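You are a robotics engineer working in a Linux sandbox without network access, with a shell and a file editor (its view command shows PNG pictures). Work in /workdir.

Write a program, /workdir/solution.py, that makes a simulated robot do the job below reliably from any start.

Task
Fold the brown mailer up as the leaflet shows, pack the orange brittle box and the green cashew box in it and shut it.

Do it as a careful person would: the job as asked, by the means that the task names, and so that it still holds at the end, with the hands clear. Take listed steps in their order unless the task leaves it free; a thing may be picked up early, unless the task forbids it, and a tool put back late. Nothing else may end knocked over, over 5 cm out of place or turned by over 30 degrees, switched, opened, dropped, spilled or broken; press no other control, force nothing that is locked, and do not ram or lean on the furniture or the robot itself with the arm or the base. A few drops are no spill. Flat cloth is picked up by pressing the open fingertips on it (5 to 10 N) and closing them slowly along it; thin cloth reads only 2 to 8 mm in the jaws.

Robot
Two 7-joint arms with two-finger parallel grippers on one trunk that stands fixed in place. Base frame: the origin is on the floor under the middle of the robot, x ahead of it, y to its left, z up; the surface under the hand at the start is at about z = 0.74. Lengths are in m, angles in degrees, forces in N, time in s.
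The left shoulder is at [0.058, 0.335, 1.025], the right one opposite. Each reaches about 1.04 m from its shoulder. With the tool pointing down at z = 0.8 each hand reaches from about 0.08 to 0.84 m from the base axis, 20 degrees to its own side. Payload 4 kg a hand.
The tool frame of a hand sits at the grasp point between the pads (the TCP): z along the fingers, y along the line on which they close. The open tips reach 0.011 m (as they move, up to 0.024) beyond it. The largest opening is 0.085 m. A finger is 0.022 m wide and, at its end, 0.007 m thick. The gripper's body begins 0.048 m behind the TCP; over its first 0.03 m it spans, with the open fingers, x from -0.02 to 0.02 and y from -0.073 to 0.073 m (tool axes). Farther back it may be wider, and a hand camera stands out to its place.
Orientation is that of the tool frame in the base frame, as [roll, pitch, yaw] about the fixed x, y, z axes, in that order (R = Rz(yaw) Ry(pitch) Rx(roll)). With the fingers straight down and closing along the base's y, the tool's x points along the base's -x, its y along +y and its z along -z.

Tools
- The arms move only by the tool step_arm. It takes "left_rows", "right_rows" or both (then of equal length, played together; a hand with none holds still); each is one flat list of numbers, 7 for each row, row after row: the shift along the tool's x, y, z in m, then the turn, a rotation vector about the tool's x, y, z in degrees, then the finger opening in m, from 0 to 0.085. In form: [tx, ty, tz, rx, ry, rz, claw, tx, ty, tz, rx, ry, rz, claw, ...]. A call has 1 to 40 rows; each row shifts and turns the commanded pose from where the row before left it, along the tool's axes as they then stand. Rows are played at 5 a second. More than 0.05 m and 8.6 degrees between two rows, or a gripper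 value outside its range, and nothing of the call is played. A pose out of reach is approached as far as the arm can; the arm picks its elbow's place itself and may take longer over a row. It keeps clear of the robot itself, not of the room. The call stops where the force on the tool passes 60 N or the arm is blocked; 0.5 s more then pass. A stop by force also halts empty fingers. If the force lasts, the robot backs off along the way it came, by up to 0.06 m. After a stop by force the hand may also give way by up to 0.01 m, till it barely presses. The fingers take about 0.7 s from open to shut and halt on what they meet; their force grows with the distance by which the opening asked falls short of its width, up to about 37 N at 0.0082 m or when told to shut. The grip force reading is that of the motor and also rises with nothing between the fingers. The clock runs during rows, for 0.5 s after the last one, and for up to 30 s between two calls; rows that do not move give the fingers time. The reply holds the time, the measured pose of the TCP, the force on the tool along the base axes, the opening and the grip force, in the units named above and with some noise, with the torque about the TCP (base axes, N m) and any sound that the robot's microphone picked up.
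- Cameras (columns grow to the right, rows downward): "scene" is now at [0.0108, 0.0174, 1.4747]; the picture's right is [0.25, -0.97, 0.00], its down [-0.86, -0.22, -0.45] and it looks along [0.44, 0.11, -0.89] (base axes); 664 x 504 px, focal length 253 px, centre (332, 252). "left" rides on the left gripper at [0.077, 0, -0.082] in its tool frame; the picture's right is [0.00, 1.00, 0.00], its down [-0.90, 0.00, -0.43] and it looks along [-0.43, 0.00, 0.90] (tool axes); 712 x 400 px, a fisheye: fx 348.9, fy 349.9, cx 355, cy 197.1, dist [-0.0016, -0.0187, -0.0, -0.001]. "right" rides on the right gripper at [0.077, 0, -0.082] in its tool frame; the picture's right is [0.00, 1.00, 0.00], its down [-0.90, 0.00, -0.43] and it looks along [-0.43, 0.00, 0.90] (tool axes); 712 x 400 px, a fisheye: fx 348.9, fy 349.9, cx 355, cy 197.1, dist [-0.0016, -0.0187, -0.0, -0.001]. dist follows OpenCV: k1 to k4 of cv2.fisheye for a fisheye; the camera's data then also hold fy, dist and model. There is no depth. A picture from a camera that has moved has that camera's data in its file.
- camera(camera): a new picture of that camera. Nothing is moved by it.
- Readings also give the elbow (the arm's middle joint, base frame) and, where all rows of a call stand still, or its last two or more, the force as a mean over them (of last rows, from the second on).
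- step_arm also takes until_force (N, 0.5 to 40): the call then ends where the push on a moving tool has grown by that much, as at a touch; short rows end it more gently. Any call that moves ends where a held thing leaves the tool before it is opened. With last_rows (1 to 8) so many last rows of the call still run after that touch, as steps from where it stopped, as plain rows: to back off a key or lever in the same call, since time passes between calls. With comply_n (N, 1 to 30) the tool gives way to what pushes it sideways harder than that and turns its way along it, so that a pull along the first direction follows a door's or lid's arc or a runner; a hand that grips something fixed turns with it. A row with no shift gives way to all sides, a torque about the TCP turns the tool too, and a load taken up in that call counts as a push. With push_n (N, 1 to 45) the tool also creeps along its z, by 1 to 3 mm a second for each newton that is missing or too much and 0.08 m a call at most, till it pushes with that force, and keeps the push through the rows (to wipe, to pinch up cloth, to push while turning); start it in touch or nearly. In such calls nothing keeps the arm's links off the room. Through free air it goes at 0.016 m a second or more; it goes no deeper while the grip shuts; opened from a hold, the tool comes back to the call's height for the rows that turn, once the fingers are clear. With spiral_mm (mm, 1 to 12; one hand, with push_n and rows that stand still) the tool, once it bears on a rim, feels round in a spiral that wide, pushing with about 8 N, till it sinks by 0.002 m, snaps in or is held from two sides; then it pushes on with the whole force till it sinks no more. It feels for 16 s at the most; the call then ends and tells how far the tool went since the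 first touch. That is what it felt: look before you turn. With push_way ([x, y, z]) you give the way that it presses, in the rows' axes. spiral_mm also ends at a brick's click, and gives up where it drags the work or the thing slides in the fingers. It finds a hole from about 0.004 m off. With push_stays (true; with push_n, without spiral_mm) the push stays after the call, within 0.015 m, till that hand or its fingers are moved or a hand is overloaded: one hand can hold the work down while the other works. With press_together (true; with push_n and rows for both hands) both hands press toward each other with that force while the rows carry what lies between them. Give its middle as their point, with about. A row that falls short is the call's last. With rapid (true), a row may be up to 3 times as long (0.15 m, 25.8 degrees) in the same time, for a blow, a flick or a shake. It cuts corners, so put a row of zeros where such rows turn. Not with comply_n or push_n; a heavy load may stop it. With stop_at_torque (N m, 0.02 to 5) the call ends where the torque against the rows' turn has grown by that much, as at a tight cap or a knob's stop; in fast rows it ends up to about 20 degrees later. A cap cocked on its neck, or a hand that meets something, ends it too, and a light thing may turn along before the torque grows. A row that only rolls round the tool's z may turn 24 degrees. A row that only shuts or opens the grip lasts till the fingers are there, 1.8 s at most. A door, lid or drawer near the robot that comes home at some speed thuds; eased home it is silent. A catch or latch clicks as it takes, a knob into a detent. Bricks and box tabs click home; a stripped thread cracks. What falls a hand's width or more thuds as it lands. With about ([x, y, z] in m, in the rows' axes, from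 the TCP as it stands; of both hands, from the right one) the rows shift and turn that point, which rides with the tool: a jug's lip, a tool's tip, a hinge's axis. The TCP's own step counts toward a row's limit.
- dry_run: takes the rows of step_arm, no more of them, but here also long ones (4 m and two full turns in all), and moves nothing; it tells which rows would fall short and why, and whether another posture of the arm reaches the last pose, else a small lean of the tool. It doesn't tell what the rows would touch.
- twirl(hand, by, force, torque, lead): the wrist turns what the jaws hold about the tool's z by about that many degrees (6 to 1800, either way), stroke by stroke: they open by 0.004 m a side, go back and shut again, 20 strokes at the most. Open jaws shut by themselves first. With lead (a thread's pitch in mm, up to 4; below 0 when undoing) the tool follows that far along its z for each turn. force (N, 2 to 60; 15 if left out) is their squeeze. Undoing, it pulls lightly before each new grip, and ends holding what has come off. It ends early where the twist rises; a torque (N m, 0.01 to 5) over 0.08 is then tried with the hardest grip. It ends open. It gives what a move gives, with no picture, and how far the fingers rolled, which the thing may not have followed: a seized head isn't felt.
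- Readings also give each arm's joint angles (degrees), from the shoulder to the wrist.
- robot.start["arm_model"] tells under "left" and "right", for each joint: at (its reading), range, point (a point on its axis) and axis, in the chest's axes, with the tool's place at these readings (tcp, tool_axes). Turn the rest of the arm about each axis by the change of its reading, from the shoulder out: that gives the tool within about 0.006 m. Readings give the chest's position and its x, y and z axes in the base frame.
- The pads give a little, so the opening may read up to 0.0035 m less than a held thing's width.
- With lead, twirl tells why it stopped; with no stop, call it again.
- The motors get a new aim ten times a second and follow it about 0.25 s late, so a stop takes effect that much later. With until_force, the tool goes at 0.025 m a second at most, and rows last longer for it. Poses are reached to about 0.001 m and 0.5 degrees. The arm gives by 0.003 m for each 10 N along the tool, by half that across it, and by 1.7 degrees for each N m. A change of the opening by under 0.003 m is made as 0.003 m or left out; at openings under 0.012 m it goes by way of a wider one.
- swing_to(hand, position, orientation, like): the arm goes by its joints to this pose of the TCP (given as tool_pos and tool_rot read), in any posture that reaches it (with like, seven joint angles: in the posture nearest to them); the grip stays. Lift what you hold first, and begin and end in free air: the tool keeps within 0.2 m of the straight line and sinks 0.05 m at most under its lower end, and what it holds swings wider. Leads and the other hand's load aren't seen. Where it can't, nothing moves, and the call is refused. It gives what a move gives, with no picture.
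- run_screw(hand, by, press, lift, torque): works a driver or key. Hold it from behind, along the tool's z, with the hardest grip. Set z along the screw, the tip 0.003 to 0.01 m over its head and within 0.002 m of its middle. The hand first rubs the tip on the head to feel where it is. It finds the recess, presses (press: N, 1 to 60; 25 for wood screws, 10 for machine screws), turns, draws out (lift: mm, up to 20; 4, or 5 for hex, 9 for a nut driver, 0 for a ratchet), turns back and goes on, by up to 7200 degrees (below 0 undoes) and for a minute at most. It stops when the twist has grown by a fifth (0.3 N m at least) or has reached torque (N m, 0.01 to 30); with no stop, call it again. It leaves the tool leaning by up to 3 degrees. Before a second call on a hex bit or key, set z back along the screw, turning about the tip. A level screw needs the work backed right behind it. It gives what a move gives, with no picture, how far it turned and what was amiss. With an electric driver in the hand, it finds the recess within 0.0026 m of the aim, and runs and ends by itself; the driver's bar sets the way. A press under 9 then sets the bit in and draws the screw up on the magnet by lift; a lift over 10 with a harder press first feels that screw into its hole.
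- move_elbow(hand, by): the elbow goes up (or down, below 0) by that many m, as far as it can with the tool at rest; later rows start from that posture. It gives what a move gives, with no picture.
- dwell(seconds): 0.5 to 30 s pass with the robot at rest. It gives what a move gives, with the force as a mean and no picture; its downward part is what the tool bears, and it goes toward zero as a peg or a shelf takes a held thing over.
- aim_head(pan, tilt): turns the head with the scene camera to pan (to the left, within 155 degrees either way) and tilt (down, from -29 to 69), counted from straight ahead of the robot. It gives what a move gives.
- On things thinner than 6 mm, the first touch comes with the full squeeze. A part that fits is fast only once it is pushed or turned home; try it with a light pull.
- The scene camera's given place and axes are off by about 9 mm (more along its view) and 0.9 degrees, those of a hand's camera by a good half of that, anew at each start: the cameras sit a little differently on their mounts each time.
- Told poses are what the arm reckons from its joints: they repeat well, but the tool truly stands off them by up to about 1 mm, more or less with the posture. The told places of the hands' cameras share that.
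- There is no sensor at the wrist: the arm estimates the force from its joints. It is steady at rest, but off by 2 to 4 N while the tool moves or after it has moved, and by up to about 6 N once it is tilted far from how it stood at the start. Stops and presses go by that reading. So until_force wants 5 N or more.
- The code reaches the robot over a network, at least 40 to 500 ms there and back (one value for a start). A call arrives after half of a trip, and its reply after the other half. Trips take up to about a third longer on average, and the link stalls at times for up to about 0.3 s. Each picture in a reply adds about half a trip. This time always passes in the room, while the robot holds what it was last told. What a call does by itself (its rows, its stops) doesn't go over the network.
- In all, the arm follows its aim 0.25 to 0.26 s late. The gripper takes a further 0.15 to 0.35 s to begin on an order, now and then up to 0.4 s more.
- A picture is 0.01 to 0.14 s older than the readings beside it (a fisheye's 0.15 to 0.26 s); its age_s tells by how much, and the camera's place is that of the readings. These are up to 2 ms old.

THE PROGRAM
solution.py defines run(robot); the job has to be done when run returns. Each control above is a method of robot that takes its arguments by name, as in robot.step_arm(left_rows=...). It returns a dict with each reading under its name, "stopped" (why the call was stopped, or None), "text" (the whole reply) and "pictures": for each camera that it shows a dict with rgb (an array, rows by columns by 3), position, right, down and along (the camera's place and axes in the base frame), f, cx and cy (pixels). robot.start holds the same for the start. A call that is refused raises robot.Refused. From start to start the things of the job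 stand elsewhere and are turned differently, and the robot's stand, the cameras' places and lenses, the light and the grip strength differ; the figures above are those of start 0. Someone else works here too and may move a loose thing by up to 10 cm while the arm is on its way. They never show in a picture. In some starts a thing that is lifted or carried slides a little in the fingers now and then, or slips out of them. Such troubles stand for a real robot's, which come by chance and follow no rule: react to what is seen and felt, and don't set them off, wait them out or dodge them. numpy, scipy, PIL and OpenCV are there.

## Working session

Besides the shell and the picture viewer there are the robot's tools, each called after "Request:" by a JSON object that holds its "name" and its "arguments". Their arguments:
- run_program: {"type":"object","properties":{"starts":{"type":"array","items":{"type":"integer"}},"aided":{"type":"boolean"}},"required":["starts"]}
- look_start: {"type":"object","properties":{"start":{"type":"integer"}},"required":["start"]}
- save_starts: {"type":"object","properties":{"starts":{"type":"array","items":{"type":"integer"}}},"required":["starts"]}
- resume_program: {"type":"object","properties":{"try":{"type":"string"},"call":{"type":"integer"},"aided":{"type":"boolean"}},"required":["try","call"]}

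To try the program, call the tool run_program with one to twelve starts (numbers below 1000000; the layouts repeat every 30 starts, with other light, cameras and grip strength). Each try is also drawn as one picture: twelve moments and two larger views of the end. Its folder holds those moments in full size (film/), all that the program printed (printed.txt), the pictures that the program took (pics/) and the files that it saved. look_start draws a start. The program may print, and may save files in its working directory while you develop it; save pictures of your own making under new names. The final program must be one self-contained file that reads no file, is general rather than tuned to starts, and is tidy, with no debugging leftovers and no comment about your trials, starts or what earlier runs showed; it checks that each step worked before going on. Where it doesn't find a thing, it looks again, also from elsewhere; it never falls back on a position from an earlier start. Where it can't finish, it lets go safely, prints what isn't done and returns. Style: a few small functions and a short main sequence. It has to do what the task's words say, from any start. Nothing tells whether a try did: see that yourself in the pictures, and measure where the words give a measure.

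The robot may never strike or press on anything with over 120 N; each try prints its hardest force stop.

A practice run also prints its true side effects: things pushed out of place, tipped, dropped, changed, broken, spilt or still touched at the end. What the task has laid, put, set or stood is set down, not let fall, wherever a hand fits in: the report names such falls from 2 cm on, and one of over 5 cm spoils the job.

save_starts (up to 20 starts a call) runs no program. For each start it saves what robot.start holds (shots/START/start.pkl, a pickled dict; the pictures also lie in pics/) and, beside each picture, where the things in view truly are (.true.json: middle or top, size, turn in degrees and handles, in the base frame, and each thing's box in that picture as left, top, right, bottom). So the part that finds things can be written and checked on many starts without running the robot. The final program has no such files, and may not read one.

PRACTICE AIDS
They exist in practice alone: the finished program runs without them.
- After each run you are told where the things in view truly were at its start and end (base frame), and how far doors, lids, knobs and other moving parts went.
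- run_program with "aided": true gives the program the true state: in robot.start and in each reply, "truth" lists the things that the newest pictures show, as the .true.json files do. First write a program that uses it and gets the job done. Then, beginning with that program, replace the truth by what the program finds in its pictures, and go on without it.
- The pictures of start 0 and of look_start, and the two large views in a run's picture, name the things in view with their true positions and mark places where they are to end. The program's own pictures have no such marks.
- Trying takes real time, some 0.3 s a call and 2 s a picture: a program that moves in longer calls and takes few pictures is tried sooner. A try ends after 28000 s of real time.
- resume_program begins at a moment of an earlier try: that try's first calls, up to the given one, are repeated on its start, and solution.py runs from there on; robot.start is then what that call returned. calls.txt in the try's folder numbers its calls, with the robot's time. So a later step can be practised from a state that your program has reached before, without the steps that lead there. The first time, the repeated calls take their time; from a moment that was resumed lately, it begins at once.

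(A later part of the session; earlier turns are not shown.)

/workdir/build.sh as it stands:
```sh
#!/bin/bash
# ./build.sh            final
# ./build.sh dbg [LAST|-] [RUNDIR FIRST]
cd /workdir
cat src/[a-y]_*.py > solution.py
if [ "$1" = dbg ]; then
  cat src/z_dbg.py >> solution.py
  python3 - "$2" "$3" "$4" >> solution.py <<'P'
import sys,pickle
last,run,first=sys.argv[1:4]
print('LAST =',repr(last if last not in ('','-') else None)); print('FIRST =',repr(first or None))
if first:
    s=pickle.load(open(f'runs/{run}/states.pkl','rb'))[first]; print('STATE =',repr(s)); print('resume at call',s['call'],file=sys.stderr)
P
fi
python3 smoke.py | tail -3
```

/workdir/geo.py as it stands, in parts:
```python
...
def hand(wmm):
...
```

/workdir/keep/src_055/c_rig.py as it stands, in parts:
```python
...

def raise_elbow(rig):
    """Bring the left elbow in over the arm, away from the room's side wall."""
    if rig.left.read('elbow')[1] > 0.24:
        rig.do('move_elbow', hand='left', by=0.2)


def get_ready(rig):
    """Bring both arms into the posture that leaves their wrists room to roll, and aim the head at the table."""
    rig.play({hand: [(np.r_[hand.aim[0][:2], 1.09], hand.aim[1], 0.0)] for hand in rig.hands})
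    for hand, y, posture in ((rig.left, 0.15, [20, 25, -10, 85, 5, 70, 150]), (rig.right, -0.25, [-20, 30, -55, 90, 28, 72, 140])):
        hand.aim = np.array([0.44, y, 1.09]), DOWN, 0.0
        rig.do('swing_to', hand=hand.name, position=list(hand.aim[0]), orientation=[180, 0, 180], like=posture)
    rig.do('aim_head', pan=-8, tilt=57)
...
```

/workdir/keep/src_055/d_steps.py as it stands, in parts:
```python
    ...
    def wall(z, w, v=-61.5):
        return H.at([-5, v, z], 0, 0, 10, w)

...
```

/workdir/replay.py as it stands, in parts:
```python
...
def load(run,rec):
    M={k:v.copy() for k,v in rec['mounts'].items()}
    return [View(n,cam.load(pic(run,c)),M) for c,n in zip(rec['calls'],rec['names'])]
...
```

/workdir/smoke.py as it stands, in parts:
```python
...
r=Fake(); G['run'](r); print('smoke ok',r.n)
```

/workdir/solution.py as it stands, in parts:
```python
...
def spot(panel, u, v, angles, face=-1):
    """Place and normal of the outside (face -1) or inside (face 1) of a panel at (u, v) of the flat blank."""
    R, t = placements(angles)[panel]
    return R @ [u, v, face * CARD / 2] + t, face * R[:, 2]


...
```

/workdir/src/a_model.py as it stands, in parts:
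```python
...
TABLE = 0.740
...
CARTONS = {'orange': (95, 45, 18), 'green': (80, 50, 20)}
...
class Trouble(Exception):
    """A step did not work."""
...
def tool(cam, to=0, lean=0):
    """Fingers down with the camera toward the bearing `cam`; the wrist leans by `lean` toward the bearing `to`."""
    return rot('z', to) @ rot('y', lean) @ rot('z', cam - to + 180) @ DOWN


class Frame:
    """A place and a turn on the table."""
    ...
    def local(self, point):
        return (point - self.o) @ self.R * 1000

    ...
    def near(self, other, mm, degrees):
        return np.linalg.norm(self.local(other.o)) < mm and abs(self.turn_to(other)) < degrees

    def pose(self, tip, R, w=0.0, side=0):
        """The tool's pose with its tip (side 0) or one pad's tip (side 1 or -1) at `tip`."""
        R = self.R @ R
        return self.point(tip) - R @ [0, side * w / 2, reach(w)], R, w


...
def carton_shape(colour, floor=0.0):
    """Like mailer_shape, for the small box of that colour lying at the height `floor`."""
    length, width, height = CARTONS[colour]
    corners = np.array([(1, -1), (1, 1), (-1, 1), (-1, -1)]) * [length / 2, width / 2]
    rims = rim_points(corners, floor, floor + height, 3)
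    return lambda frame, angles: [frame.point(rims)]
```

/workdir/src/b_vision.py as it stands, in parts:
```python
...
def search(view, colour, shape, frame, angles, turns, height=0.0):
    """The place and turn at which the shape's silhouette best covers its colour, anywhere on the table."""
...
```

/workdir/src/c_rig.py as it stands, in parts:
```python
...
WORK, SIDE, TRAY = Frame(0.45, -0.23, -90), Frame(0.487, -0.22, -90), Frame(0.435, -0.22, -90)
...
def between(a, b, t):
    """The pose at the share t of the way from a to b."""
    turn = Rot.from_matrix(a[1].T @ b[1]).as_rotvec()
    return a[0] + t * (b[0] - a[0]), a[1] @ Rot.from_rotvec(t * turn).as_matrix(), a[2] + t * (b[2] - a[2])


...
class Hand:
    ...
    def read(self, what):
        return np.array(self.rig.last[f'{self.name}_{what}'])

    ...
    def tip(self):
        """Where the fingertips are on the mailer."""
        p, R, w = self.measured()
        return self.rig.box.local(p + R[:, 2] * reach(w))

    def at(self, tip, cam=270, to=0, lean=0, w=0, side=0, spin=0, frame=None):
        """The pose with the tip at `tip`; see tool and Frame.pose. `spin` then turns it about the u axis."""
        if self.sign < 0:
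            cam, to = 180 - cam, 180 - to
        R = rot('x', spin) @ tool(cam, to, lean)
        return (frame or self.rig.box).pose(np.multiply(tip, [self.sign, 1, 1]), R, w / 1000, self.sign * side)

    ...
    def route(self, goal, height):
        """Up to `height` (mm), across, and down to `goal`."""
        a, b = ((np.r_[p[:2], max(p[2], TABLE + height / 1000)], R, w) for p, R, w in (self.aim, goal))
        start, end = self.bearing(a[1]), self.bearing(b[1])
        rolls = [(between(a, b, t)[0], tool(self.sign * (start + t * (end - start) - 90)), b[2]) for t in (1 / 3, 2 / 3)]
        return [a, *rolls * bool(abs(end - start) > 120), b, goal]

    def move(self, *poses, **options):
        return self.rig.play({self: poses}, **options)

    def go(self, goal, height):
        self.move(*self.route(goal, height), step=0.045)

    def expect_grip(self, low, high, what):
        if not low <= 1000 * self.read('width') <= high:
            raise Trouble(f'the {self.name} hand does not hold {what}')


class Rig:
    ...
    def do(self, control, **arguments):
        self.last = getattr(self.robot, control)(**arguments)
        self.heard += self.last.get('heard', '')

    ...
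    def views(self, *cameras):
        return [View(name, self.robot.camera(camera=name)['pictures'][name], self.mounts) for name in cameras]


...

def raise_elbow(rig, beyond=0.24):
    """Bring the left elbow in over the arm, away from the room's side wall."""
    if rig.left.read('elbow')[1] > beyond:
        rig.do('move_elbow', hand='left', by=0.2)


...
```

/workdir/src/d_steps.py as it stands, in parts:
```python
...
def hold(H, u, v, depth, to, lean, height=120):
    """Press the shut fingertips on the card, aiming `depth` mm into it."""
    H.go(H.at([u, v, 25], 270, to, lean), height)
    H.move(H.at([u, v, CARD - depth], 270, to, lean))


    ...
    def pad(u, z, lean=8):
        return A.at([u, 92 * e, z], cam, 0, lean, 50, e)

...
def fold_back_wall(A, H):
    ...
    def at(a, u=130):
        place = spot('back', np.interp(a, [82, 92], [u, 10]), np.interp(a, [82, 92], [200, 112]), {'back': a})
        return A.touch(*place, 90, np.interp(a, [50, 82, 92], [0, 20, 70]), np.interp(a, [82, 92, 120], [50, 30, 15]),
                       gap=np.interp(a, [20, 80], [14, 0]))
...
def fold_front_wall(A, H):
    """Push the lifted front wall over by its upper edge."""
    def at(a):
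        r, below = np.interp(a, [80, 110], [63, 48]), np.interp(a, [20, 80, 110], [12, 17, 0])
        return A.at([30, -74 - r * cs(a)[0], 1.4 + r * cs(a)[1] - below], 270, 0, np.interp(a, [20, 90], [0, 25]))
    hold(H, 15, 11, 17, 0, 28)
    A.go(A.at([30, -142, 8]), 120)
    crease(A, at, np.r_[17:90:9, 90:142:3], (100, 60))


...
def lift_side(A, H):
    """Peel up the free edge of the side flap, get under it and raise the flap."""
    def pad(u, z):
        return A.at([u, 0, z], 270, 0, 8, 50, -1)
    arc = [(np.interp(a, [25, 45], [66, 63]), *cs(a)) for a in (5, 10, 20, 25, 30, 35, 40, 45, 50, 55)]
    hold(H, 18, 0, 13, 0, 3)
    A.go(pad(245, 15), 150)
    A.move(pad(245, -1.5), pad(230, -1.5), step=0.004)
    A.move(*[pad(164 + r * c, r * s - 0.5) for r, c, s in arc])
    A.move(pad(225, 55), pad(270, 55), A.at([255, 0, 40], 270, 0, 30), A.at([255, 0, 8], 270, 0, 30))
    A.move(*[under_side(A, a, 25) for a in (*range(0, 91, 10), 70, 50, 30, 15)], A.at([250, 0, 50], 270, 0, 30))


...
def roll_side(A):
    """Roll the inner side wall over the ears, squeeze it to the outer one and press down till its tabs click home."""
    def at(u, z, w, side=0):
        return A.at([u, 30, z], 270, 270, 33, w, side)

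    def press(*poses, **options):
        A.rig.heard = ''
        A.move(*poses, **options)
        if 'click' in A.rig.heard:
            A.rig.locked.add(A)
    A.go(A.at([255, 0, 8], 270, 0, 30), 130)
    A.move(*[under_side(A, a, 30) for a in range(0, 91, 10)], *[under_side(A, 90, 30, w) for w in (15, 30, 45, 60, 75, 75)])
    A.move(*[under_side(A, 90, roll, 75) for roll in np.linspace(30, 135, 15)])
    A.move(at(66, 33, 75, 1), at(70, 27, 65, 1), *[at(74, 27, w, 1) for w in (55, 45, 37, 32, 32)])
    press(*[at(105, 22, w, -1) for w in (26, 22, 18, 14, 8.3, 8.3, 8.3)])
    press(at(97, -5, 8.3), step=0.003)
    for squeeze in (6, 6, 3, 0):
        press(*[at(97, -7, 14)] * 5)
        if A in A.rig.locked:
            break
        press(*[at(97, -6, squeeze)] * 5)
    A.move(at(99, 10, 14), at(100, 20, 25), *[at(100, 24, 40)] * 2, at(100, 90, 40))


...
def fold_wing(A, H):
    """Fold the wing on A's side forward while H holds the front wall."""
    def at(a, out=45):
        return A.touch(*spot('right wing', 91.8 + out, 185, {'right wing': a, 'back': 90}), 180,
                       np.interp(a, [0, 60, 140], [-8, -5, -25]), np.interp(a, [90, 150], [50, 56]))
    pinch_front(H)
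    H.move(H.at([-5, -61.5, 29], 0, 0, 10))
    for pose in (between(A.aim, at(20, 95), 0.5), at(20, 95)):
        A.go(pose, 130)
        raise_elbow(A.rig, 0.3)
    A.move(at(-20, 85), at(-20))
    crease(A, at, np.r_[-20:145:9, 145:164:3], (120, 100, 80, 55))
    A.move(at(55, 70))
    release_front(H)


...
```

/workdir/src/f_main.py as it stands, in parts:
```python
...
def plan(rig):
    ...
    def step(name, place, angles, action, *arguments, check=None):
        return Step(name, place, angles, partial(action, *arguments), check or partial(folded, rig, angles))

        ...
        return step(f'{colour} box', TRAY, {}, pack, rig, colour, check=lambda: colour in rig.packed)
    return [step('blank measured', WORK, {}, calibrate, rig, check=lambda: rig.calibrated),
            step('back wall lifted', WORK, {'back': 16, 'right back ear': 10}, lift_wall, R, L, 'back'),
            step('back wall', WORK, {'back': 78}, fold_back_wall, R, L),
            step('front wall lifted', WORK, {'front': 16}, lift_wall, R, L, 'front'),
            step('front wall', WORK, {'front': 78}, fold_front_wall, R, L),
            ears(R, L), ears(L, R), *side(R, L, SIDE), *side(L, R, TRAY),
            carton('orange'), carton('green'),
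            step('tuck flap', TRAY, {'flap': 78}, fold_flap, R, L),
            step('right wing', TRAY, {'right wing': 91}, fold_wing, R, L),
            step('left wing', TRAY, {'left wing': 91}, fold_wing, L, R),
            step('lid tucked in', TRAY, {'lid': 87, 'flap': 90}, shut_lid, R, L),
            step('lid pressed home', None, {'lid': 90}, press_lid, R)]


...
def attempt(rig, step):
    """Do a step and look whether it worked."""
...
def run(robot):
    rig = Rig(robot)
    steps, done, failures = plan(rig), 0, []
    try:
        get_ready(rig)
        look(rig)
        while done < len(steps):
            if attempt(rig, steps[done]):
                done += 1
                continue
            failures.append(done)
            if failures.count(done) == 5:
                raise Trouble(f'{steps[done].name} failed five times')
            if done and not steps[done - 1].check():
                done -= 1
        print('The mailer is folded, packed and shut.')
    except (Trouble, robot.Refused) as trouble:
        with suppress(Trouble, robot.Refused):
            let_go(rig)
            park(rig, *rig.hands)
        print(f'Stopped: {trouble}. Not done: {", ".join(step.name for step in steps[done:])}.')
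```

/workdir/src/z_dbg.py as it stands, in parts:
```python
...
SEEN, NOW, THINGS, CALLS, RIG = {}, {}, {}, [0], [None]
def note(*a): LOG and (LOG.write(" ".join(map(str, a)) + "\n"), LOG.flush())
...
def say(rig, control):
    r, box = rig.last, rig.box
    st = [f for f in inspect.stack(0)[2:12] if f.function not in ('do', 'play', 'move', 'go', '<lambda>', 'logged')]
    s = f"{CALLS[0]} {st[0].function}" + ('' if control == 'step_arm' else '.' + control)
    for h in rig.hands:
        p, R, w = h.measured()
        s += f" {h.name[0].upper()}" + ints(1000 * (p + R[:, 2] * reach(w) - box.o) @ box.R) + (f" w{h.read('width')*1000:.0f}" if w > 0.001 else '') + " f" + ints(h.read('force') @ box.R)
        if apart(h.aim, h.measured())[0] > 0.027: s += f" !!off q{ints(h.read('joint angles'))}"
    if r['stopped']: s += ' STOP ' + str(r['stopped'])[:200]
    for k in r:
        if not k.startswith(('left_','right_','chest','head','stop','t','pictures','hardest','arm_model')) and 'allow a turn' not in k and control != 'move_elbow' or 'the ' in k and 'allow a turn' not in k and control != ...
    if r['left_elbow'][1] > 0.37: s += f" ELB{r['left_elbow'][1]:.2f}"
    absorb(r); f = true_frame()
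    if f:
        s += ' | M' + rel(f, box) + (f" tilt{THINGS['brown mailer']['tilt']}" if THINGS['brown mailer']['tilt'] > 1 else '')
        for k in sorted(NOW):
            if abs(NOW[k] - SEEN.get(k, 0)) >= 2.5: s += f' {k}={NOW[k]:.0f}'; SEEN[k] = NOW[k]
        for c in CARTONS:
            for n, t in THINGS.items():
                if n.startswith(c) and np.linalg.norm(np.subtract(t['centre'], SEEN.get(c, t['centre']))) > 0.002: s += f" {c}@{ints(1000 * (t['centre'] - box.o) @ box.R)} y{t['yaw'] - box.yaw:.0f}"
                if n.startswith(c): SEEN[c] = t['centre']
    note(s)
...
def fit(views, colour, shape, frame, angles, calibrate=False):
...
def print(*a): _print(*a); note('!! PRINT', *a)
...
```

```bash
cd /workdir && python3 - <<'E'
import re
def sub(path, a, b):
    s = open(path).read(); assert s.count(a) == 1, (path, a, s.count(a)); open(path, 'w').write(s.replace(a, b))
d = 'src/d_steps.py'
sub(d, "r, below = np.interp(a, [80, 110], [63, 48]), np.interp(a, [20, 80, 110], [12, 17, 0])",
       "r, below = np.interp(a, [80, 100, 125, 140], [63, 56, 56, 51]), np.interp(a, [20, 80, 100], [12, 14, -3])")
sub(d, "hold(H, 15, 11, 17, 0, 28)", "hold(H, 15, 11, 20, 0, 28)")
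sub(d, "np.r_[17:90:9, 90:142:3]", "np.r_[17:90:9, 90:144:3]")
sub(d, "[200, 112]", "[200, 116]")
sub(d, "hold(H, 18, 0, 13, 0, 3)\n    A.go(pad(245, 15), 150)\n", "hold(H, 18, 0, 11, 0, 3)\n    A.go(pad(245, 15), 150)\n    raise_elbow(A.rig)\n")
sub(d, "    A.go(A.at([255, 0, 8], 270, 0, 30), 130)\n", "    lean_in(A, A.at([255, 0, 60], 270, 0, 30))\n    A.move(A.at([255, 0, 8], 270, 0, 30))\n")
sub(d, """    for pose in (between(A.aim, at(20, 95), 0.5), at(20, 95)):
        A.go(pose, 130)
        raise_elbow(A.rig, 0.3)
""", "    lean_in(A, at(20, 95))\n")
c = 'src/c_rig.py'
sub(c, '''def raise_elbow(rig, beyond=0.24):
    """Bring the left elbow in over the arm, away from the room's side wall."""
    if rig.left.read('elbow')[1] > beyond:
        rig.do('move_elbow', hand='left', by=0.2)
''', '''def raise_elbow(rig):
    """Bring the left elbow in over the arm, away from the room's side wall."""
    if rig.left.read('elbow')[1] > 0.24:
        rig.do('move_elbow', hand='left', by=0.2)


def lean_in(hand, goal):
    """Go to a pose that leans outward by stages, since the elbow swings out on the way."""
    for share in (0.4, 0.5, 1):
        hand.move(between(hand.aim, goal, share), step=0.045)
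        raise_elbow(hand.rig)
''')
z = 'src/z_dbg.py'
sub(z, """    if r['left_elbow'][1] > 0.37: s += f" ELB{r['left_elbow'][1]:.2f}\"""", """    s += f" ELB{r['left_elbow'][1]:.2f}" if r['left_elbow'][1] > 0.37 else f" e{100 * r['left_elbow'][1]:.0f}\"""")
E
python3 - <<'E'
import pickle,numpy as np
d=pickle.load(open('/workdir/shots/0/start.pkl','rb')); print(d['arm_model']['left']['range'])
E
cat smoke.py; cat dry.py | head -60
```

```text
[[-175.0, 175.0], [-126.0, 126.0], [-175.0, 175.0], [2.0, 145.0], [-175.0, 175.0], [-117.0, 117.0], [-175.0, 175.0]]
"""Run solution.py against a fake robot that shows the pictures of a saved start."""
import os,sys,pickle,runpy,numpy as np
from scipy.spatial.transform import Rotation as Rot
st=pickle.load(open('/workdir/shots/2/start.pkl','rb'))
os.makedirs('/tmp/sm',exist_ok=True); os.chdir('/tmp/sm')
G=runpy.run_path('/workdir/solution.py')['run'].__globals__
class Fake:
    class Refused(Exception): pass
    def __init__(s):
        s.pose={h:(np.array(st[h+'_tool_pos']),Rot.from_euler('xyz',st[h+'_tool_rot'],degrees=True).as_matrix(),0.0) for h in ('left','right')}; s.start=s.reply(); s.n=0
    def reply(s):
        r={'stopped':None,'text':'','heard':'click','pictures':st['pictures']}
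        for h,(p,R,w) in s.pose.items(): r.update({h+'_tool_pos':p,h+'_tool_rot':Rot.from_matrix(R).as_euler('xyz',degrees=True),h+'_width':w,h+'_elbow':[0,0,0],h+'_force':[0,0,0],h+'_joint angles':[0]*7})
        return r
    def step_arm(s,left_rows=None,right_rows=None,**k):
        s.n+=1
        for h,x in (('left',left_rows),('right',right_rows)):
            for x in np.reshape(x or [],(-1,7)):
                p,R,_=s.pose[h]; assert np.linalg.norm(x[:3])<=0.05 and np.linalg.norm(x[3:6])<=8.6
                s.pose[h]=p+R@x[:3],R@Rot.from_rotvec(x[3:6],degrees=True).as_matrix(),x[6]
        return s.reply()
    def __getattr__(s,n): return lambda **k: s.reply()
class Everything:
    pass
G['Hand'].expect_grip=lambda *a:None
real=G['find_mailer']; count=[0]
def find_mailer(rig,views,guesses):
    count[0]+=1
    if count[0]<2: return real(rig,views,guesses)
    import inspect
    f=[x.frame.f_locals['place'] for x in inspect.stack(0) if x.function=='bring']
    return 1,(f[0] if f else rig.box),guesses[0]
G['find_mailer']=find_mailer
cal=G['calibrate']
def calibrate(rig): cal(rig); rig.calibrated=True
G['calibrate']=calibrate
pk=G['pack']; G['pack']=lambda r,c: (pk(r,c),r.packed.update({c:-40}))
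r=Fake(); G['run'](r); print('smoke ok',r.n)
"""Run the plan against a fake robot; report clearance of the hands to leaflets, back wall, each other and the card."""
import sys, json, pickle, numpy as np, geo
from scipy.spatial import cKDTree
src=''.join(open(f).read() for f in sorted(__import__('glob').glob('src/[a-y]_*.py')))
S={}; exec(src,S); globals().update({k:v for k,v in S.items() if not k.startswith('__')})
LEAF={}
for s in range(30):
    for c in ['scene','left','right']:
        for t in json.load(open(f'shots/{s}/pics/000_{c}.true.json'))['things']:
            if t['name']=='leaflet':
                a,b=np.meshgrid(np.linspace(-0.21,0.21,85),np.linspace(0,1,60)); a,b=a.ravel(),b.ravel()
                P=np.vstack([np.c_[a,-0.0965+0.135*b,0.74+0.265*b],np.c_[a,0.0965-0.058*b,0.74+0.265*b]])
                LEAF[s]=P@rot('z',t['yaw']).T+[*t['centre'][:2],0]
ids=np.concatenate([np.full(len(p),s) for s,p in LEAF.items()]); TREE=cKDTree(np.vstack(list(LEAF.values())))
class Fake:
    Refused=KeyError
    def __init__(s):
        s.pose={h:(np.array([0.44,y,1.09]),DOWN,0.0) for h,y in (('left',0.15),('right',-0.25))}; s.trace=[]; s.start=s.reply()
    def reply(s):
        r={'stopped':None,'text':''}
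        for h,(p,R,w) in s.pose.items(): r.update({h+'_tool_pos':p,h+'_tool_rot':Rot.from_matrix(R).as_euler('xyz',degrees=True),h+'_width':w,h+'_elbow':[0,0,0],h+'_force':[0,0,0]})
        return r
    def step_arm(s,left_rows=None,right_rows=None,**k):
        rows={h:np.reshape(x,(-1,7)) for h,x in (('left',left_rows),('right',right_rows)) if x}
        for i in range(len(next(iter(rows.values())))):
            for h,x in rows.items():
                p,R,_=s.pose[h]; assert np.linalg.norm(x[i,:3])<=0.05 and np.linalg.norm(x[i,3:6])<=8.6
                s.pose[h]=p+R@x[i,:3],R@Rot.from_rotvec(x[i,3:6],degrees=True).as_matrix(),x[i,6]
            s.trace.append(dict(s.pose))
        return s.reply()
    def __getattr__(s,n): return lambda **k: s.reply()
Hand.expect_grip=lambda *a:None
def fake_look(rig,ch=()):
    park(rig,*rig.hands)
    rig.angles.update(ch)
S['look']=fake_look; _drag=S['drag']
def fake_drag(rig,place): _drag(rig,place); rig.box=place
S['drag']=fake_drag; Rig.views=lambda *a,**k:[]; S['fit']=lambda v,c,s,f,a,calibrate=False:(1,f,a)
S['find_carton']=lambda r,v,c,floor=0:r.box if floor else Frame(0.45,0.2,30)
O=Frame(0,0,0); O.o[2]=0
MINE = {'front':'F','back':'B','lid':'LID','flap':'T', **{f'{s} {n}': s[0] + k for s in ('left','right') for n, k in (('front ear','fe'),('back ear','be'),('outer','o'),('top','t'),('inner','i'),('wing','w'))}}
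def report(name,trace,box,before,after):
    moving={MINE[k] for k in after if abs(after[k]-before.get(k,0))>13}
    for _ in range(4): moving|={k for k,v in geo.PANELS.items() if v[0] in moving}
    ang={MINE[k]:v for k,v in after.items()}
    best={}
    def keep(k,v,x=''):
        if v<best.get(k,(1e9,))[0]: best[k]=(v,x)
    for n,t in enumerate(trace):
        C={h:geo.cloud((p,R,round(w,2)),O) for h,(p,R,w) in t.items()}
        L,R_=C['left'][0][::5]/1000,C['right'][0][::5]/1000
        d,j=TREE.query(L,distance_upper_bound=0.06); i=d.argmin()
        if d[i]<1: keep('leaflet',d[i]*1000,f"layout {ids[j[i]]} {geo.NAMES[C['left'][1][::5][i]]} row {n}")
        keep('wall',800-1000*max(L[:,0].max(),R_[:,0].max()),f'row {n}')
        d=cKDTree(L).query(R_,distance_upper_bound=0.04)[0].min()
        if d<1: keep('hands',d*1000,f'row {n}')
        for h,(p,R,w) in t.items():
            P,part=geo.cloud((p,R,round(w,2)),box); P,part=P[::3],part[::3]
            for k,v in geo.panel_dist(P,ang).items():
                v=np.where(part<4,v+(99 if k=='base' else 0),v); i=v.argmin()
```

```bash
cd /workdir && python3 - <<'E'
def sub(path, a, b):
    s = open(path).read(); assert s.count(a) == 1, (path, a, s.count(a)); open(path, 'w').write(s.replace(a, b))
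sub('src/d_steps.py', "lean_in(A, A.at([255, 0, 60], 270, 0, 30))", "lean_in(A, A.at([255, 0, 130], 270, 0, 30))")
sub('src/f_main.py', "step('tuck flap', TRAY, {'flap': 78}, fold_flap, R, L),", "step('tuck flap', TRAY, {'flap': 78}, fold_flap, R, L, check=partial(folded, rig, {'flap': 45})),")
sub('src/f_main.py', """failures.count(done) == 5:
                raise Trouble(f'{steps[done].name} failed five times')""", """failures.count(done) == 7:
                raise Trouble(f'{steps[done].name} failed seven times')""")
open('src/e_pack.py','w').write('''

# ---------------------------------------------------------------- packing, all with the left hand

def find_carton(rig, camera, colour, floors=(0,)):
    """The small box's frame in a new picture, or None; it lies at one of the heights in `floors`."""
    view, = rig.views(camera)
    eye, along, fits = np.array(view.data['position']), view.axes[2], []
    for floor in floors:
        shape = carton_shape(colour, floor)
        frame = Frame(*(eye + along * (TABLE + floor / 1000 - eye[2]) / along[2])[:2], 0)
        for _ in range(2):
            frame = search(view, colour, shape, frame, {}, range(0, 180, 15), floor + CARTONS[colour][2])
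        fits.append(fit([view], colour, shape, frame, {}))
    share, frame, _ = max(fits, key=lambda f: f[0])
    return frame if share > (0.5 if camera == 'scene' else 0.25) else None


def find_from_above(rig, colour, place):
    rig.left.go(rig.left.at(place), place[2])
    return find_carton(rig, 'left', colour, (1, 11, 21))


def locate_carton(rig, colour):
    """Look for a small box with the head; in or near the tray, or where the head misses it, with the left hand."""
    frame = find_carton(rig, 'scene', colour)
    if frame and not frame.near(rig.box, 200, 360):
        return frame
    for place in ((185, -20, 200), (0, -5, 150), (380, -30, 270), (520, -30, 270), (330, -130, 200)):
        frame = find_from_above(rig, colour, place)
        if frame and frame.near(Frame(*rig.left.aim[0][:2], 0), 0.7 * place[2], 360):
            return frame
    raise Trouble(f'the {colour} box was not found')


def slide_carton(rig, frame, goal):
    """Press a fingertip on a small box and slide it toward the place `goal` (u, v), by 0.12 m at most."""
    L, start = rig.left, rig.box.local(frame.o)[:2] * [-1, 1]
    way = np.multiply(goal, [-1, 1]) - start
    goal = start + way * min(1, 120 / (np.linalg.norm(way) + 1))
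    L.go(L.at([*start, 80]), 110)
    L.move(L.at([*start, 10]), until_force=7)
    z = L.tip()[2] - 3
    L.move(L.at([*start, z]), L.at([*goal, z]), L.at([*goal, z + 10]), step=0.008)


def pick(rig, colour, frame):
    """Take a small box by its long sides, after a close look at it. Tells whether the hand has it."""
    L, width = rig.left, CARTONS[colour][1]

    def across():
        least = 160 + 100 * frame.o[1]
        return Frame(*frame.o[:2], (frame.yaw - least) % 180 + least)

    def over(z, w):
        return across().pose([0, 0, z], tool(0), w / 1000)
    for _ in range(4):
        if rig.box.local(frame.o)[0] > (-170 if across().yaw < 210 else -255):
            return False
        L.go(over(60, width + 24), 110)
        aimed, frame = frame, find_carton(rig, 'left', colour) or locate_carton(rig, colour)
        if frame.near(aimed, 12, 360):
            break
    L.go(over(58, width + 24), 0)
    if not L.move(over(6, width + 24), until_force=9):
        L.move(*[over(3, width - 6)] * 4)
        if L.holds(width - 4.5, width + 3):
            return True
        L.move(*[over(6, width + 24)] * 3)
    L.move(over(110, width + 24))
    return False


def put(rig, colour, u):
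    """Carry the held box low to the tray and set it down inside, `u` mm to the left of the middle."""
    L, width = rig.left, CARTONS[colour][1]

    def at(u, v, z, w=width - 6):
        return L.at([u, v, z], w=w)

    def carry(*poses):
        L.move(*poses, step=0.045)
        L.expect_grip(width - 4.5, width + 3, f'the {colour} box any more')
    beside = min(-L.tip()[0], 265)
    carry(*L.route(at(beside, -15, 45), 45))
    carry(at(min(beside, 200), -15, 45), at(170, 0, 80), at(u, 2, 80))
    held = find_carton(rig, 'left', colour, (77, 72))
    v = 2 - np.clip(rig.box.local(held.o)[1] - 2, -25, 25) if held else 2
    L.move(at(u, v, 76))
    L.move(at(u, v, 5.5), until_force=12)
    z = L.tip()[2]
    if z > 40:
        L.move(at(u, v, 85), at(u, -15, 85), at(230, -15, 85), at(230, -15, 30))
        L.move(at(230, -15, 3), until_force=12)
        raise Trouble(f'the {colour} box came down on the rim')
    L.move(*[at(u, v, z, width + 7)] * 4, at(u, v, max(z, 35), width + 7))


def pack(rig, colour):
    """Set the first box in left of the middle and push it on to the left, the second one beside it.

    A box that the fingers can't take where it lies is slid to a clear place for the next attempt.
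    """
    L, frame = rig.left, locate_carton(rig, colour)
    u, v, _ = rig.box.local(frame.o)
    if abs(u) < 100 and abs(v) < 62:
        slide_carton(rig, frame, (np.clip(u, -30, 30), 2))
    elif not pick(rig, colour, frame):
        return slide_carton(rig, locate_carton(rig, colour), (-280 if abs(u + 280) > 30 else -340, -15))
    else:
        put(rig, colour, 22 if min(rig.packed.values(), default=1) > 0 else -26)
        if not rig.packed:
            L.move(L.at([0, 2, 35], w=20), *[L.at([-18, 2, 35])] * 3, *[L.at([u, 2, 8]) for u in (-18, -6, 6, 15)],
                   L.at([10, 2, 35]))
    frame = find_from_above(rig, colour, (0, -5, 150))
    if frame:
        rim = rig.box.local(carton_shape(colour)(frame, {})[0][0])[:, :2]
        if (np.abs(rim - [0, 2]) < [88, 59]).all():
            rig.packed[colour] = rim[:, 0].mean()
''')
sub('src/c_rig.py', """    def expect_grip(self, low, high, what):
        if not low <= 1000 * self.read('width') <= high:
""", """    def holds(self, low, high):
        return low <= 1000 * self.read('width') <= high

    def expect_grip(self, low, high, what):
        if not self.holds(low, high):
""")
sub('smoke.py', "G['Hand'].expect_grip=lambda *a:None", "G['Hand'].holds=lambda *a:True")
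E
./build.sh dbg
```

```text
The mailer is folded, packed and shut.
smoke ok 194
```

```bash
cd /workdir && python3 - <<'E'
def sub(path, a, b):
    s = open(path).read(); assert s.count(a) == 1, (path, a, s.count(a)); open(path, 'w').write(s.replace(a, b))
e='src/e_pack.py'
s=open(e).read()
a=s.index("    def across():"); b=s.index("    L.go(over(58")
s=s[:a]+'''    def over(z, w):
        return frame.pose([0, 0, z], tool(0), w / 1000)

    def turned(seen, least):
        return Frame(*seen.o[:2], (seen.yaw - least) % 180 + least)
    for _ in range(4):
        frame = aimed = turned(frame, 160 + 100 * frame.o[1])
        if rig.box.local(frame.o)[0] > (-170 if frame.yaw < 210 else -255):
            return False
        L.go(over(60, width + 24), 110)
        frame = turned(find_carton(rig, 'left', colour) or locate_carton(rig, colour), aimed.yaw - 90)
        if frame.near(aimed, 12, 10):
            break
    else:
        return False
'''+s[b:]
open(e,'w').write(s)
sub(e, "        if frame and frame.near(Frame(*rig.left.aim[0][:2], 0), 0.7 * place[2], 360):\n", "        if frame:\n")
sub(e, '''Tells whether the hand has it."""''', '''Tells whether the hand has it.

    The hand's turn is chosen within the wrist's range of roll; beside the tray the hand and its camera need room.
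    """''')
open('src/z_dbg.py','a').write('''DROPS = []
_put = put
def put(rig, colour, u):
    if not DROPS or DROPS[0][0] != colour: return _put(rig, colour, u)
    _, du, dv = DROPS.pop(0); L, w = rig.left, CARTONS[colour][1]
    L.go(L.at([265, -15, 80], w=w - 6), 80); L.move(L.at([-du, dv, 80], w=w - 6)); L.move(*[L.at([-du, dv, 80], w=w + 10)] * 4)
    rig.do('dwell', seconds=1); note('   DROPPED', [(t['centre'], t.get('tilt'), t['yaw']) for n, t in THINGS.items() if n.startswith(colour)])
    raise Trouble('test drop')
''')
E
./build.sh dbg 'tuck flap' 059_start21 'orange box' && echo "DROPS += [('orange',-106,0),('green',-112,5),('green',-92,0)]" >> solution.py
```

```text
orange box: the orange box came down on the rim
failed: orange box
smoke ok 40resume at call 185
```

Request:
{"name": "resume_program", "arguments": {"try": "runs/059_start21", "call": 185, "aided": true}}

```text
start 21: the program ran to its end; ended at 605 s after 121 calls; force stops 0; side effects: green cashew box was let fall 3 cm into its place; picture: runs/060_start21/film.png
truly, at the start (base frame, m): brown mailer middle [0.391, -0.115, 0.741], turned -84.0 degrees; orange brittle box middle [0.285, 0.25, 0.749], turned 22.0 degrees; brown mailer inside top [0.395, -0.114, 0.743], turned -84.0 degrees; green cashew box middle [0.415, 0.282, 0.75], turned -168.0 degrees; leaflet middle [0.63, 0.301, 0.873], turned -98.0 degrees; brown mailer back wall middle [0.484, -0.106, 0.741], turned to -0.0 degrees (shut 90.0, open 0.0); brown mailer right outer wall middle [0.405, -0.249, 0.741], turned to 0.0 degrees (shut 90.0, open 0.0); brown mailer right back ear middle [0.495, -0.233, 0.741], turned to 0.0 degrees (shut 90.0, open 0.0); brown mailer right wall top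 middle [0.408, -0.284, 0.741], turned to 0.0 degrees (shut 90.0, open 0.0); brown mailer front wall middle [0.299, -0.124, 0.741], turned to 0.0 degrees (shut 90.0, open 0.0); brown mailer right front ear middle [0.313, -0.251, 0.741], turned to -0.0 degrees (shut 90.0, open 0.0); brown mailer right inner wall middle [0.411, -0.318, 0.741], turned to 0.0 degrees (shut 90.0, open 0.0); brown mailer lid middle [0.575, -0.097, 0.741], turned to -0.0 degrees (shut 90.0, open 0.0); brown mailer right lid wing middle [0.587, -0.212, 0.741], turned to 0.0 degrees (shut 90.0, open 0.0); brown mailer left back ear middle [0.47, 0.021, 0.741], turned to 0.0 degrees (shut 90.0, open 0.0); brown mailer left outer wall middle [0.378, 0.02, 0.741], turned to 0.0 degrees (shut 90.0, open 0.0)
truly, at the end (base frame, m): brown mailer middle [0.436, -0.22, 0.741], turned -91.0 degrees; orange brittle box middle [0.439, -0.172, 0.752], turned 0.0 degrees; brown mailer inside top [0.44, -0.22, 0.743], turned -91.0 degrees; green cashew box middle [0.435, -0.177, 0.771], turned -179.0 degrees; brown mailer left lid wing middle [0.501, -0.105, 0.865], turned to -0.1 degrees (shut 90.0, open 0.0); brown mailer right lid wing middle [0.498, -0.336, 0.865], turned to 0.9 degrees (shut 90.0, open 0.0); brown mailer left wall top middle [0.437, -0.12, 0.804], turned to 92.5 degrees (shut 90.0, open 0.0); brown mailer right wall top middle [0.435, -0.32, 0.804], turned to 91.7 degrees (shut 90.0, open 0.0); brown mailer left outer wall middle [0.437, -0.117, 0.773], turned to 89.6 degrees (shut 90.0, open 0.0); brown mailer left inner wall middle [0.437, -0.124, 0.773], turned to 86.9 degrees (shut 90.0, open 0.0); brown mailer right outer wall middle [0.435, -0.324, 0.773], turned to 89.6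 degrees (shut 90.0, open 0.0); brown mailer right inner wall middle [0.435, -0.316, 0.773], turned to 87.6 degrees (shut 90.0, open 0.0); brown mailer left back ear middle [0.472, -0.12, 0.772], turned to 89.5 degrees (shut 90.0, open 0.0); brown mailer right back ear middle [0.469, -0.321, 0.772], turned to 89.5 degrees (shut 90.0, open 0.0); brown mailer lid middle [0.5, -0.221, 0.864], turned to -0.8 degrees (shut 90.0, open 0.0); brown mailer tuck flap middle [0.502, -0.221, 0.952], turned to -0.0 degrees (shut 90.0, open 0.0)
truly, parts that move: brown mailer back wall turns from 90 (shut) to 0 (open) degrees: -0 at the start, -0 to 138.2 on the way, 89.3 at the end; brown mailer right outer wall turns from 90 (shut) to 0 (open) degrees: 0 at the start, 0 to 90.5 on the way, 89.6 at the end; brown mailer right back ear turns from 90 (shut) to 0 (open) degrees: 0 at the start, -5.9 to 146.1 on the way, 89.5 at the end; brown mailer right wall top turns from 90 (shut) to 0 (open) degrees: 0 at the start, -0.1 to 94.3 on the way, 91.7 at the end; brown mailer front wall turns from 90 (shut) to 0 (open) degrees: 0 at the start, 0 to 134 on the way, 90.3 at the end; brown mailer right front ear turns from 90 (shut) to 0 (open) degrees: -0 at the start, -0.7 to 149.3 on the way, 89.5 at the end; brown mailer right inner wall turns from 90 (shut) to 0 (open) degrees: 0 at the start, 0 to 123.9 on the way, 87.6 at the end; brown mailer lid turns from 90 (shut) to 0 (open) degrees: -0 at the start, -1.3 to 0.5 on the way, -0.8 at the end
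orange box: test drop
failed: orange box
failed: orange box+
green box: test drop
failed: green box
failed: green box+
green box: test drop
failed: green box++
failed: green box+++
```

```bash
cd /workdir && ./lg 1 | grep -vE "fit brown|PRINT|park|let_go" | sed -E 's/ R1[0-9]+,-[0-9]+,1[0-9]+ f[-0-9,]+//; s/STOP stopped in row ([0-9]+).*\|/STOP\1 |/' | cut -c1-130
```

```text
== orange box (resume at call 185, t=444.0)
    fit orange [186] share 1.00 err -2,5 y-0.4  0.0s
187 pick L-473,-161,60 w70 f1,-0,0 e31 | M0,1 y0.2 B=89 F=90 lbe=90 lfe=90 li=87 lo=90 lt=92 rbe=90 rfe=90 ri=88 ro=90 rt=92
    fit orange [188] share 0.98 err -1,1 y-0.3  0.0s
189 pick L-469,-159,58 w70 f0,-1,0 e31 | M0,1 y0.2
190 pick L-468,-159,6 w70 f0,0,0 e28 | M0,1 y0.2
191 pick L-468,-158,3 w43 f1,-1,-0 e28 | M0,1 y0.2
192 put L-265,-16,81 w43 f1,-0,-2 e26 | M0,1 y0.2 orange@-265,-15,86 y90
193 put L-107,-1,81 w43 f1,-1,-1 e15 | M0,1 y0.2 orange@-107,-1,87 y90
194 put L-107,-1,81 w55 f1,-1,0 e15 | M0,1 y0.1 orange@-148,-0,9 y90
195 put.dwell L-107,-1,81 w55 f1,-1,0 e15 | M0,1 y0.1
   DROPPED [([0.437, -0.072, 0.749], 180, -1.0)]
202 raise_elbow.move_elbow L-181,-29,140 f0,0,-1 e23 | M-0,1 y0.1
!! FAILED orange box
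== orange box+ (resume at call 202, t=469.4)
    fit orange [203] share 0.99 err 1,-0 y1.2  0.0s
204 find_from_above L-186,-21,201 f1,1,-2 e21 | M-0,1 y0.1
    fit orange [205] share 0.98 err -1,0 y0.2  0.0s
    fit orange [205] share 0.75 err -2,1 y-0.3  0.0s
    fit orange [205] share 0.44 err -4,1 y-0.6  0.0s
    fit orange [206] share 1.00 err -1,-1 y1.1  0.0s
207 find_from_above L-187,-21,201 f1,1,-2 e21 | M-0,1 y0.1
    fit orange [208] share 0.98 err -1,-0 y0.3  0.0s
    fit orange [208] share 0.75 err -2,1 y-0.3  0.0s
    fit orange [208] share 0.42 err -4,2 y-1.7  0.0s
209 slide_carton L-149,-3,79 f1,-0,1 e15 | M-0,1 y0.1
210 slide_carton L-149,-3,17 f0,0,2 STOP3 | M-0,1 y0.1
211 slide_carton L-267,-15,24 f0,-0,-0 e21 | M-0,1 y0.1
!! FAILED orange box+
== orange box++ (resume at call 215, t=485.1)
    fit orange [216] share 1.00 err -12,113 y-5.3  0.0s
217 pick L-262,-12,59 w69 f1,-1,0 e22 | M-0,1 y0.1
    fit orange [218] share 1.00 err -12,112 y-4.8  0.0s
219 pick L-260,-13,57 w69 f-1,-0,0 e22 | M-0,1 y0.1
220 pick L-260,-13,5 w69 f-0,1,2 e20 | M-0,1 y0.1
221 pick L-260,-13,4 w43 f0,0,3 e20 | M-0,1 y0.1 orange@-260,-12,9 y86
222 carry L-260,-16,45 w43 f2,-0,-2 e21 | M-0,1 y0.1 orange@-260,-15,50 y90
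223 carry L-22,2,80 w43 f1,-0,-1 e7 | M-0,1 y0.1 orange@-22,4,86 y90
    fit orange [224] share 0.67 err -1,1 y0.2  0.0s
    fit orange [224] share 0.60 err 0,0 y0.3  0.0s
225 put L-22,1,76 w43 f1,1,0 e7 | M-0,1 y0.1 orange@-22,2,81 y90
226 put L-22,1,7 w43 f1,-1,2 e5 | M-0,1 y0.1 orange@-22,2,12 y90
227 put L-22,1,35 w52 f1,0,-0 e6 | M-0,1 y0.1
228 pack L-10,2,35 f0,1,0 e5 | M-0,1 y0.1 orange@-48,3,12 y91
229 find_from_above L-0,-4,150 f1,-0,0 e6 | M-0,1 y0.1
    fit orange [230] share 0.99 err 0,0 y0.1  0.0s
    fit orange [230] share 0.88 err -2,-1 y-0.0  0.0s
    fit orange [230] share 0.52 err -3,-2 y0.3  0.0s
== green box (resume at call 234, t=511.4)
    fit green [235] share 1.00 err 0,-5 y179.7  0.0s
236 pick L-507,-31,59 w74 f1,2,0 e34 | M-0,1 y0.1
    fit green [237] share 1.00 err 1,-0 y-179.7  0.0s
238 pick L-501,-30,57 w74 f-1,1,0 e34 | M-0,1 y0.1
239 pick L-501,-31,5 w74 f0,0,1 e33 | M-0,1 y0.1
240 pick L-501,-30,3 w48 f1,0,-0 e33 | M-0,1 y0.1
241 put L-264,-16,80 w48 f-1,-0,-1 e22 | M-0,1 y0.1 green@-264,-13,87 y270
242 put L-111,5,80 w48 f-0,-0,-0 e12 | M-0,1 y0.1 green@-110,7,87 y270
243 put L-111,5,79 w60 f1,0,1 e12 | M-0,1 y0.1 green@-153,7,10 y271
244 put.dwell L-111,5,80 w60 f1,0,1 e12 | M-0,1 y0.1
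   DROPPED [([0.444, -0.067, 0.75], 180, 180.0)]
!! FAILED green box
== green box+ (resume at call 250, t=534.5)
    fit green [251] share 1.00 err 0,1 y-179.1  0.0s
252 find_from_above L-184,-20,200 f1,1,-1 e20 | M-0,1 y0.2
    fit green [253] share 1.00 err 1,1 y179.8  0.0s
    fit green [253] share 0.76 err 3,-0 y-179.9  0.0s
    fit green [253] share 0.51 err 5,-1 y-179.9  0.0s
    fit green [254] share 1.00 err 0,1 y-178.7  0.0s
255 find_from_above L-184,-20,200 f1,1,-2 e21 | M-0,1 y0.2
    fit green [256] share 1.00 err 1,1 y179.8  0.0s
    fit green [256] share 0.76 err 3,-0 y179.8  0.0s
    fit green [256] share 0.49 err 5,-1 y179.8  0.0s
257 slide_carton L-152,5,79 f0,-0,0 e15 | M-0,1 y0.2
258 slide_carton L-152,5,19 f1,-1,3 STOP3 | M-0,1 y0.2
259 slide_carton L-270,-14,26 f1,-0,-1 e21 | M-0,1 y0.2 green@-268,-12,10 y270
!! FAILED green box+
== green box++ (resume at call 263, t=551.1)
    fit green [264] share 1.00 err 1,-2 y179.4  0.0s
265 pick L-269,-13,60 w74 f0,1,-0 e22 | M-0,1 y-0.0
    fit green [266] share 1.00 err 1,0 y-179.8  0.0s
267 pick L-267,-14,58 w74 f0,1,1 e22 | M-0,1 y-0.0
268 pick L-268,-13,6 w74 f1,1,1 e20 | M-0,1 y-0.0
269 pick L-267,-13,3 w48 f1,0,-1 e20 | M-0,1 y-0.0
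270 put L-264,-16,80 w48 f1,-0,-1 e22 | M-0,1 y-0.0 green@-264,-14,87 y270
271 put L-91,0,81 w48 f1,1,-0 e11 | M-0,1 y-0.0 green@-91,1,87 y270
272 put L-91,-0,80 w60 f1,0,0 e11 | M-0,1 y-0.0 green@-83,2,44 y270
273 put.dwell L-91,-0,80 w60 f1,0,0 e11 | M-0,1 y-0.0
   DROPPED [([0.438, -0.137, 0.784], 98, 179.0)]
!! FAILED green box++
== green box+++ (resume at call 279, t=571.6)
    fit green [280] share 0.00 err 1306,339 y-149.0  0.0s
281 find_from_above L-184,-20,200 f1,1,-2 e21 | M-0,1 y0.1
    fit green [282] share 0.00 err 276,326 y16.0  0.0s
    fit green [282] share 0.00 err 262,290 y-74.0  0.0s
    fit green [282] share 0.00 err 20,66 y76.0  0.0s
283 find_from_above L1,-6,150 f1,1,-1 e6 | M-0,1 y0.1
    fit green [284] share 0.46 err -13,-13 y-179.6  0.0s
    fit green [284] share 0.42 err -24,-7 y-179.7  0.0s
    fit green [284] share 0.49 err -8,-2 y-179.6  0.0s
285 slide_carton L-85,10,79 f2,1,1 e11 | M-0,1 y0.1
286 slide_carton L-84,10,68 f-1,0,2 !!off q42,52,-16,66,14,63,121 STOP2 | M
287 slide_carton L-32,2,74 f2,1,-1 e7 | M-0,1 y0.1 green@-61,-4,31 y-88
288 find_from_above L-2,-6,148 f1,-0,0 e6 | M-0,1 y0.1
    fit green [289] share 0.97 err -4,-6 y-180.0  0.0s
    fit green [289] share 1.00 err -2,-4 y180.0  0.0s
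    fit green [289] share 1.00 err -1,-3 y179.9  0.0s
!! FAILED green box+++
== green box++++ (resume at call 293, t=587.6)
    fit green [294] share 0.62 err -19,6 y179.4  0.0s
295 find_from_above L-186,-20,200 f-0,-0,-0 e21 | M-0,1 y0.1
    fit green [296] share 0.52 err -7,16 y177.4  0.0s
    fit green [296] share 0.63 err -3,13 y178.8  0.0s
    fit green [296] share 0.45 err 0,9 y178.9  0.0s
297 slide_carton L-50,-1,79 f1,-0,-0 e9 | M-0,1 y0.1
298 slide_carton L-50,-1,40 f1,-0,2 !!off q46,57,-17,62,16,64,118 STOP3 | M-
299 slide_carton L-31,2,46 f0,-0,-1 e7 | M-0,1 y0.1 green@-43,-1,31 y-88
300 find_from_above L-1,-5,149 f1,0,-0 e6 | M-0,1 y0.1
    fit green [301] share 0.56 err -4,-3 y178.4  0.0s
    fit green [301] share 0.97 err -2,-2 y178.8  0.0s
    fit green [301] share 0.90 err 0,-1 y179.5  0.0s
306 raise_elbow.move_elbow L-180,-28,139 f-1,0,-2 e22 | M-0,1 y0.1
END {'lw': 0, 'rw': 1, 'lt': 92, 'rt': 92, 'lo': 90, 'lfe': 90, 'ro': 90, 'li': 87, 'rfe': 90, 'ri': 88, 'lbe': 90, 'rbe': 90, 'LI
```

```bash
cd /workdir && python3 - <<'E'
e='src/e_pack.py'
s=open(e).read()
a=s.index("def pick(")
s=s[:a]+'''def has_room(rig, frame, place):
    """Whether the hand and its camera can come down on a box: well clear of the tray, or square to it at `place`."""
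    u, v, _ = rig.box.local(frame.o)
    return u < -255 or abs(frame.yaw - 180) < 25 and (u < -170 or np.hypot(u - place, v - 2) < 12)


def pick(rig, colour, frame, place):
    """Take a small box by its long sides, after a close look at it. Tells whether the hand has it."""
    L, width = rig.left, CARTONS[colour][1]
    wide = width + (14 if frame.near(rig.box, 100, 360) else 24)

    def over(z, w=wide):
        return frame.pose([0, 0, z], tool(0), w / 1000)

    def turned(seen, least):
        return Frame(*seen.o[:2], (seen.yaw - least) % 180 + least)
    for _ in range(4):
        frame = aimed = turned(frame, 160 + 100 * frame.o[1])  # the wrist's range of roll shifts along the table
        if not has_room(rig, frame, place):
            return False
        L.go(over(60), 110)
        frame = turned(find_carton(rig, 'left', colour) or locate_carton(rig, colour), aimed.yaw - 90)
        if frame.near(aimed, 12, 10):
            break
    else:
        return False
    L.move(over(58))
    if not L.move(over(6), until_force=9):
        L.move(*[over(3, width - 6)] * 4)
        if L.holds(width - 4.5, width + 3):
            return True
        L.move(*[over(6)] * 3)
    L.move(over(110))
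    return False


def fetch(rig, colour, place):
    """Pick a small box up. If it lies awkwardly, slide it first: in the tray to `place`, else to a clear spot."""
    for _ in range(4):
        if pick(rig, colour, locate_carton(rig, colour), place):
            return True
        frame = locate_carton(rig, colour)
        u = rig.box.local(frame.o)[0]
        slide_carton(rig, frame, (place, 2) if abs(u) < 100 else (-280 if abs(u + 280) > 30 else -340, -15))
    return False


def put(rig, colour, place):
    """Carry the held box low to the tray and set it down inside, at u = `place`."""
    L, width = rig.left, CARTONS[colour][1]

    def at(u, v, z, w=width - 6):
        return L.at([-u, v, z], w=w)

    def carry(*poses):
        L.move(*poses, step=0.045)
        L.expect_grip(width - 4.5, width + 3, f'the {colour} box any more')
    u, v = max(L.tip()[0], -265), 2
    if u < -100:
        carry(*L.route(at(u, -15, 45), 45))
        held = find_carton(rig, 'left', colour, (42, 37))
        v -= np.clip(rig.box.local(held.o)[1] + 15, -25, 25) if held else 0
        carry(at(max(u, -200), v, 45), at(-170, v, 80), at(place, v, 80))
    else:
        carry(*L.route(at(place, v, 20), 20))
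    L.move(at(place, v, 5.5), until_force=12)
    z = L.tip()[2]
    if z > 40:
        L.move(at(place, v, 85), at(place, -15, 85), at(-265, -15, 85), at(-265, -15, 30))
        L.move(at(-265, -15, 3), until_force=12)
        raise Trouble(f'the {colour} box came down on the rim')
    L.expect_grip(width - 4.5, width + 3, f'the {colour} box any more')
    L.move(*[at(place, v, z, width + 7)] * 4, at(place, v, 40, width + 7))


def pack(rig, colour):
    """Set the first box in left of the middle and push it on to the left, the second one beside it."""
    L, place = rig.left, -22 if min(rig.packed.values(), default=1) > 0 else 26
    if fetch(rig, colour, place):
        put(rig, colour, place)
        if not rig.packed:
            L.move(L.at([0, 2, 40], w=20), *[L.at([-18, 2, 35])] * 3, *[L.at([u, 2, 8]) for u in (-18, -6, 6, 15)],
                   L.at([10, 2, 35]))
    frame = find_from_above(rig, colour, (0, -5, 150))
    if frame:
        rim = rig.box.local(carton_shape(colour)(frame, {})[0][0])[:, :2]
        if (np.abs(rim - [0, 2]) < [88, 59]).all():
            rig.packed[colour] = rim[:, 0].mean()
'''
open(e,'w').write(s)
E
sed -i "s/failures.count(done) == 7/failures.count(done) == 5/; s/failed seven times/failed five times/" src/f_main.py
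./build.sh dbg 'tuck flap' 059_start21 'orange box' && echo "DROPS += [('orange',-50,0),('green',-30,5)]" >> solution.py
```

```text
orange box: the orange box came down on the rim
failed: orange box
smoke ok 37resume at call 185
```

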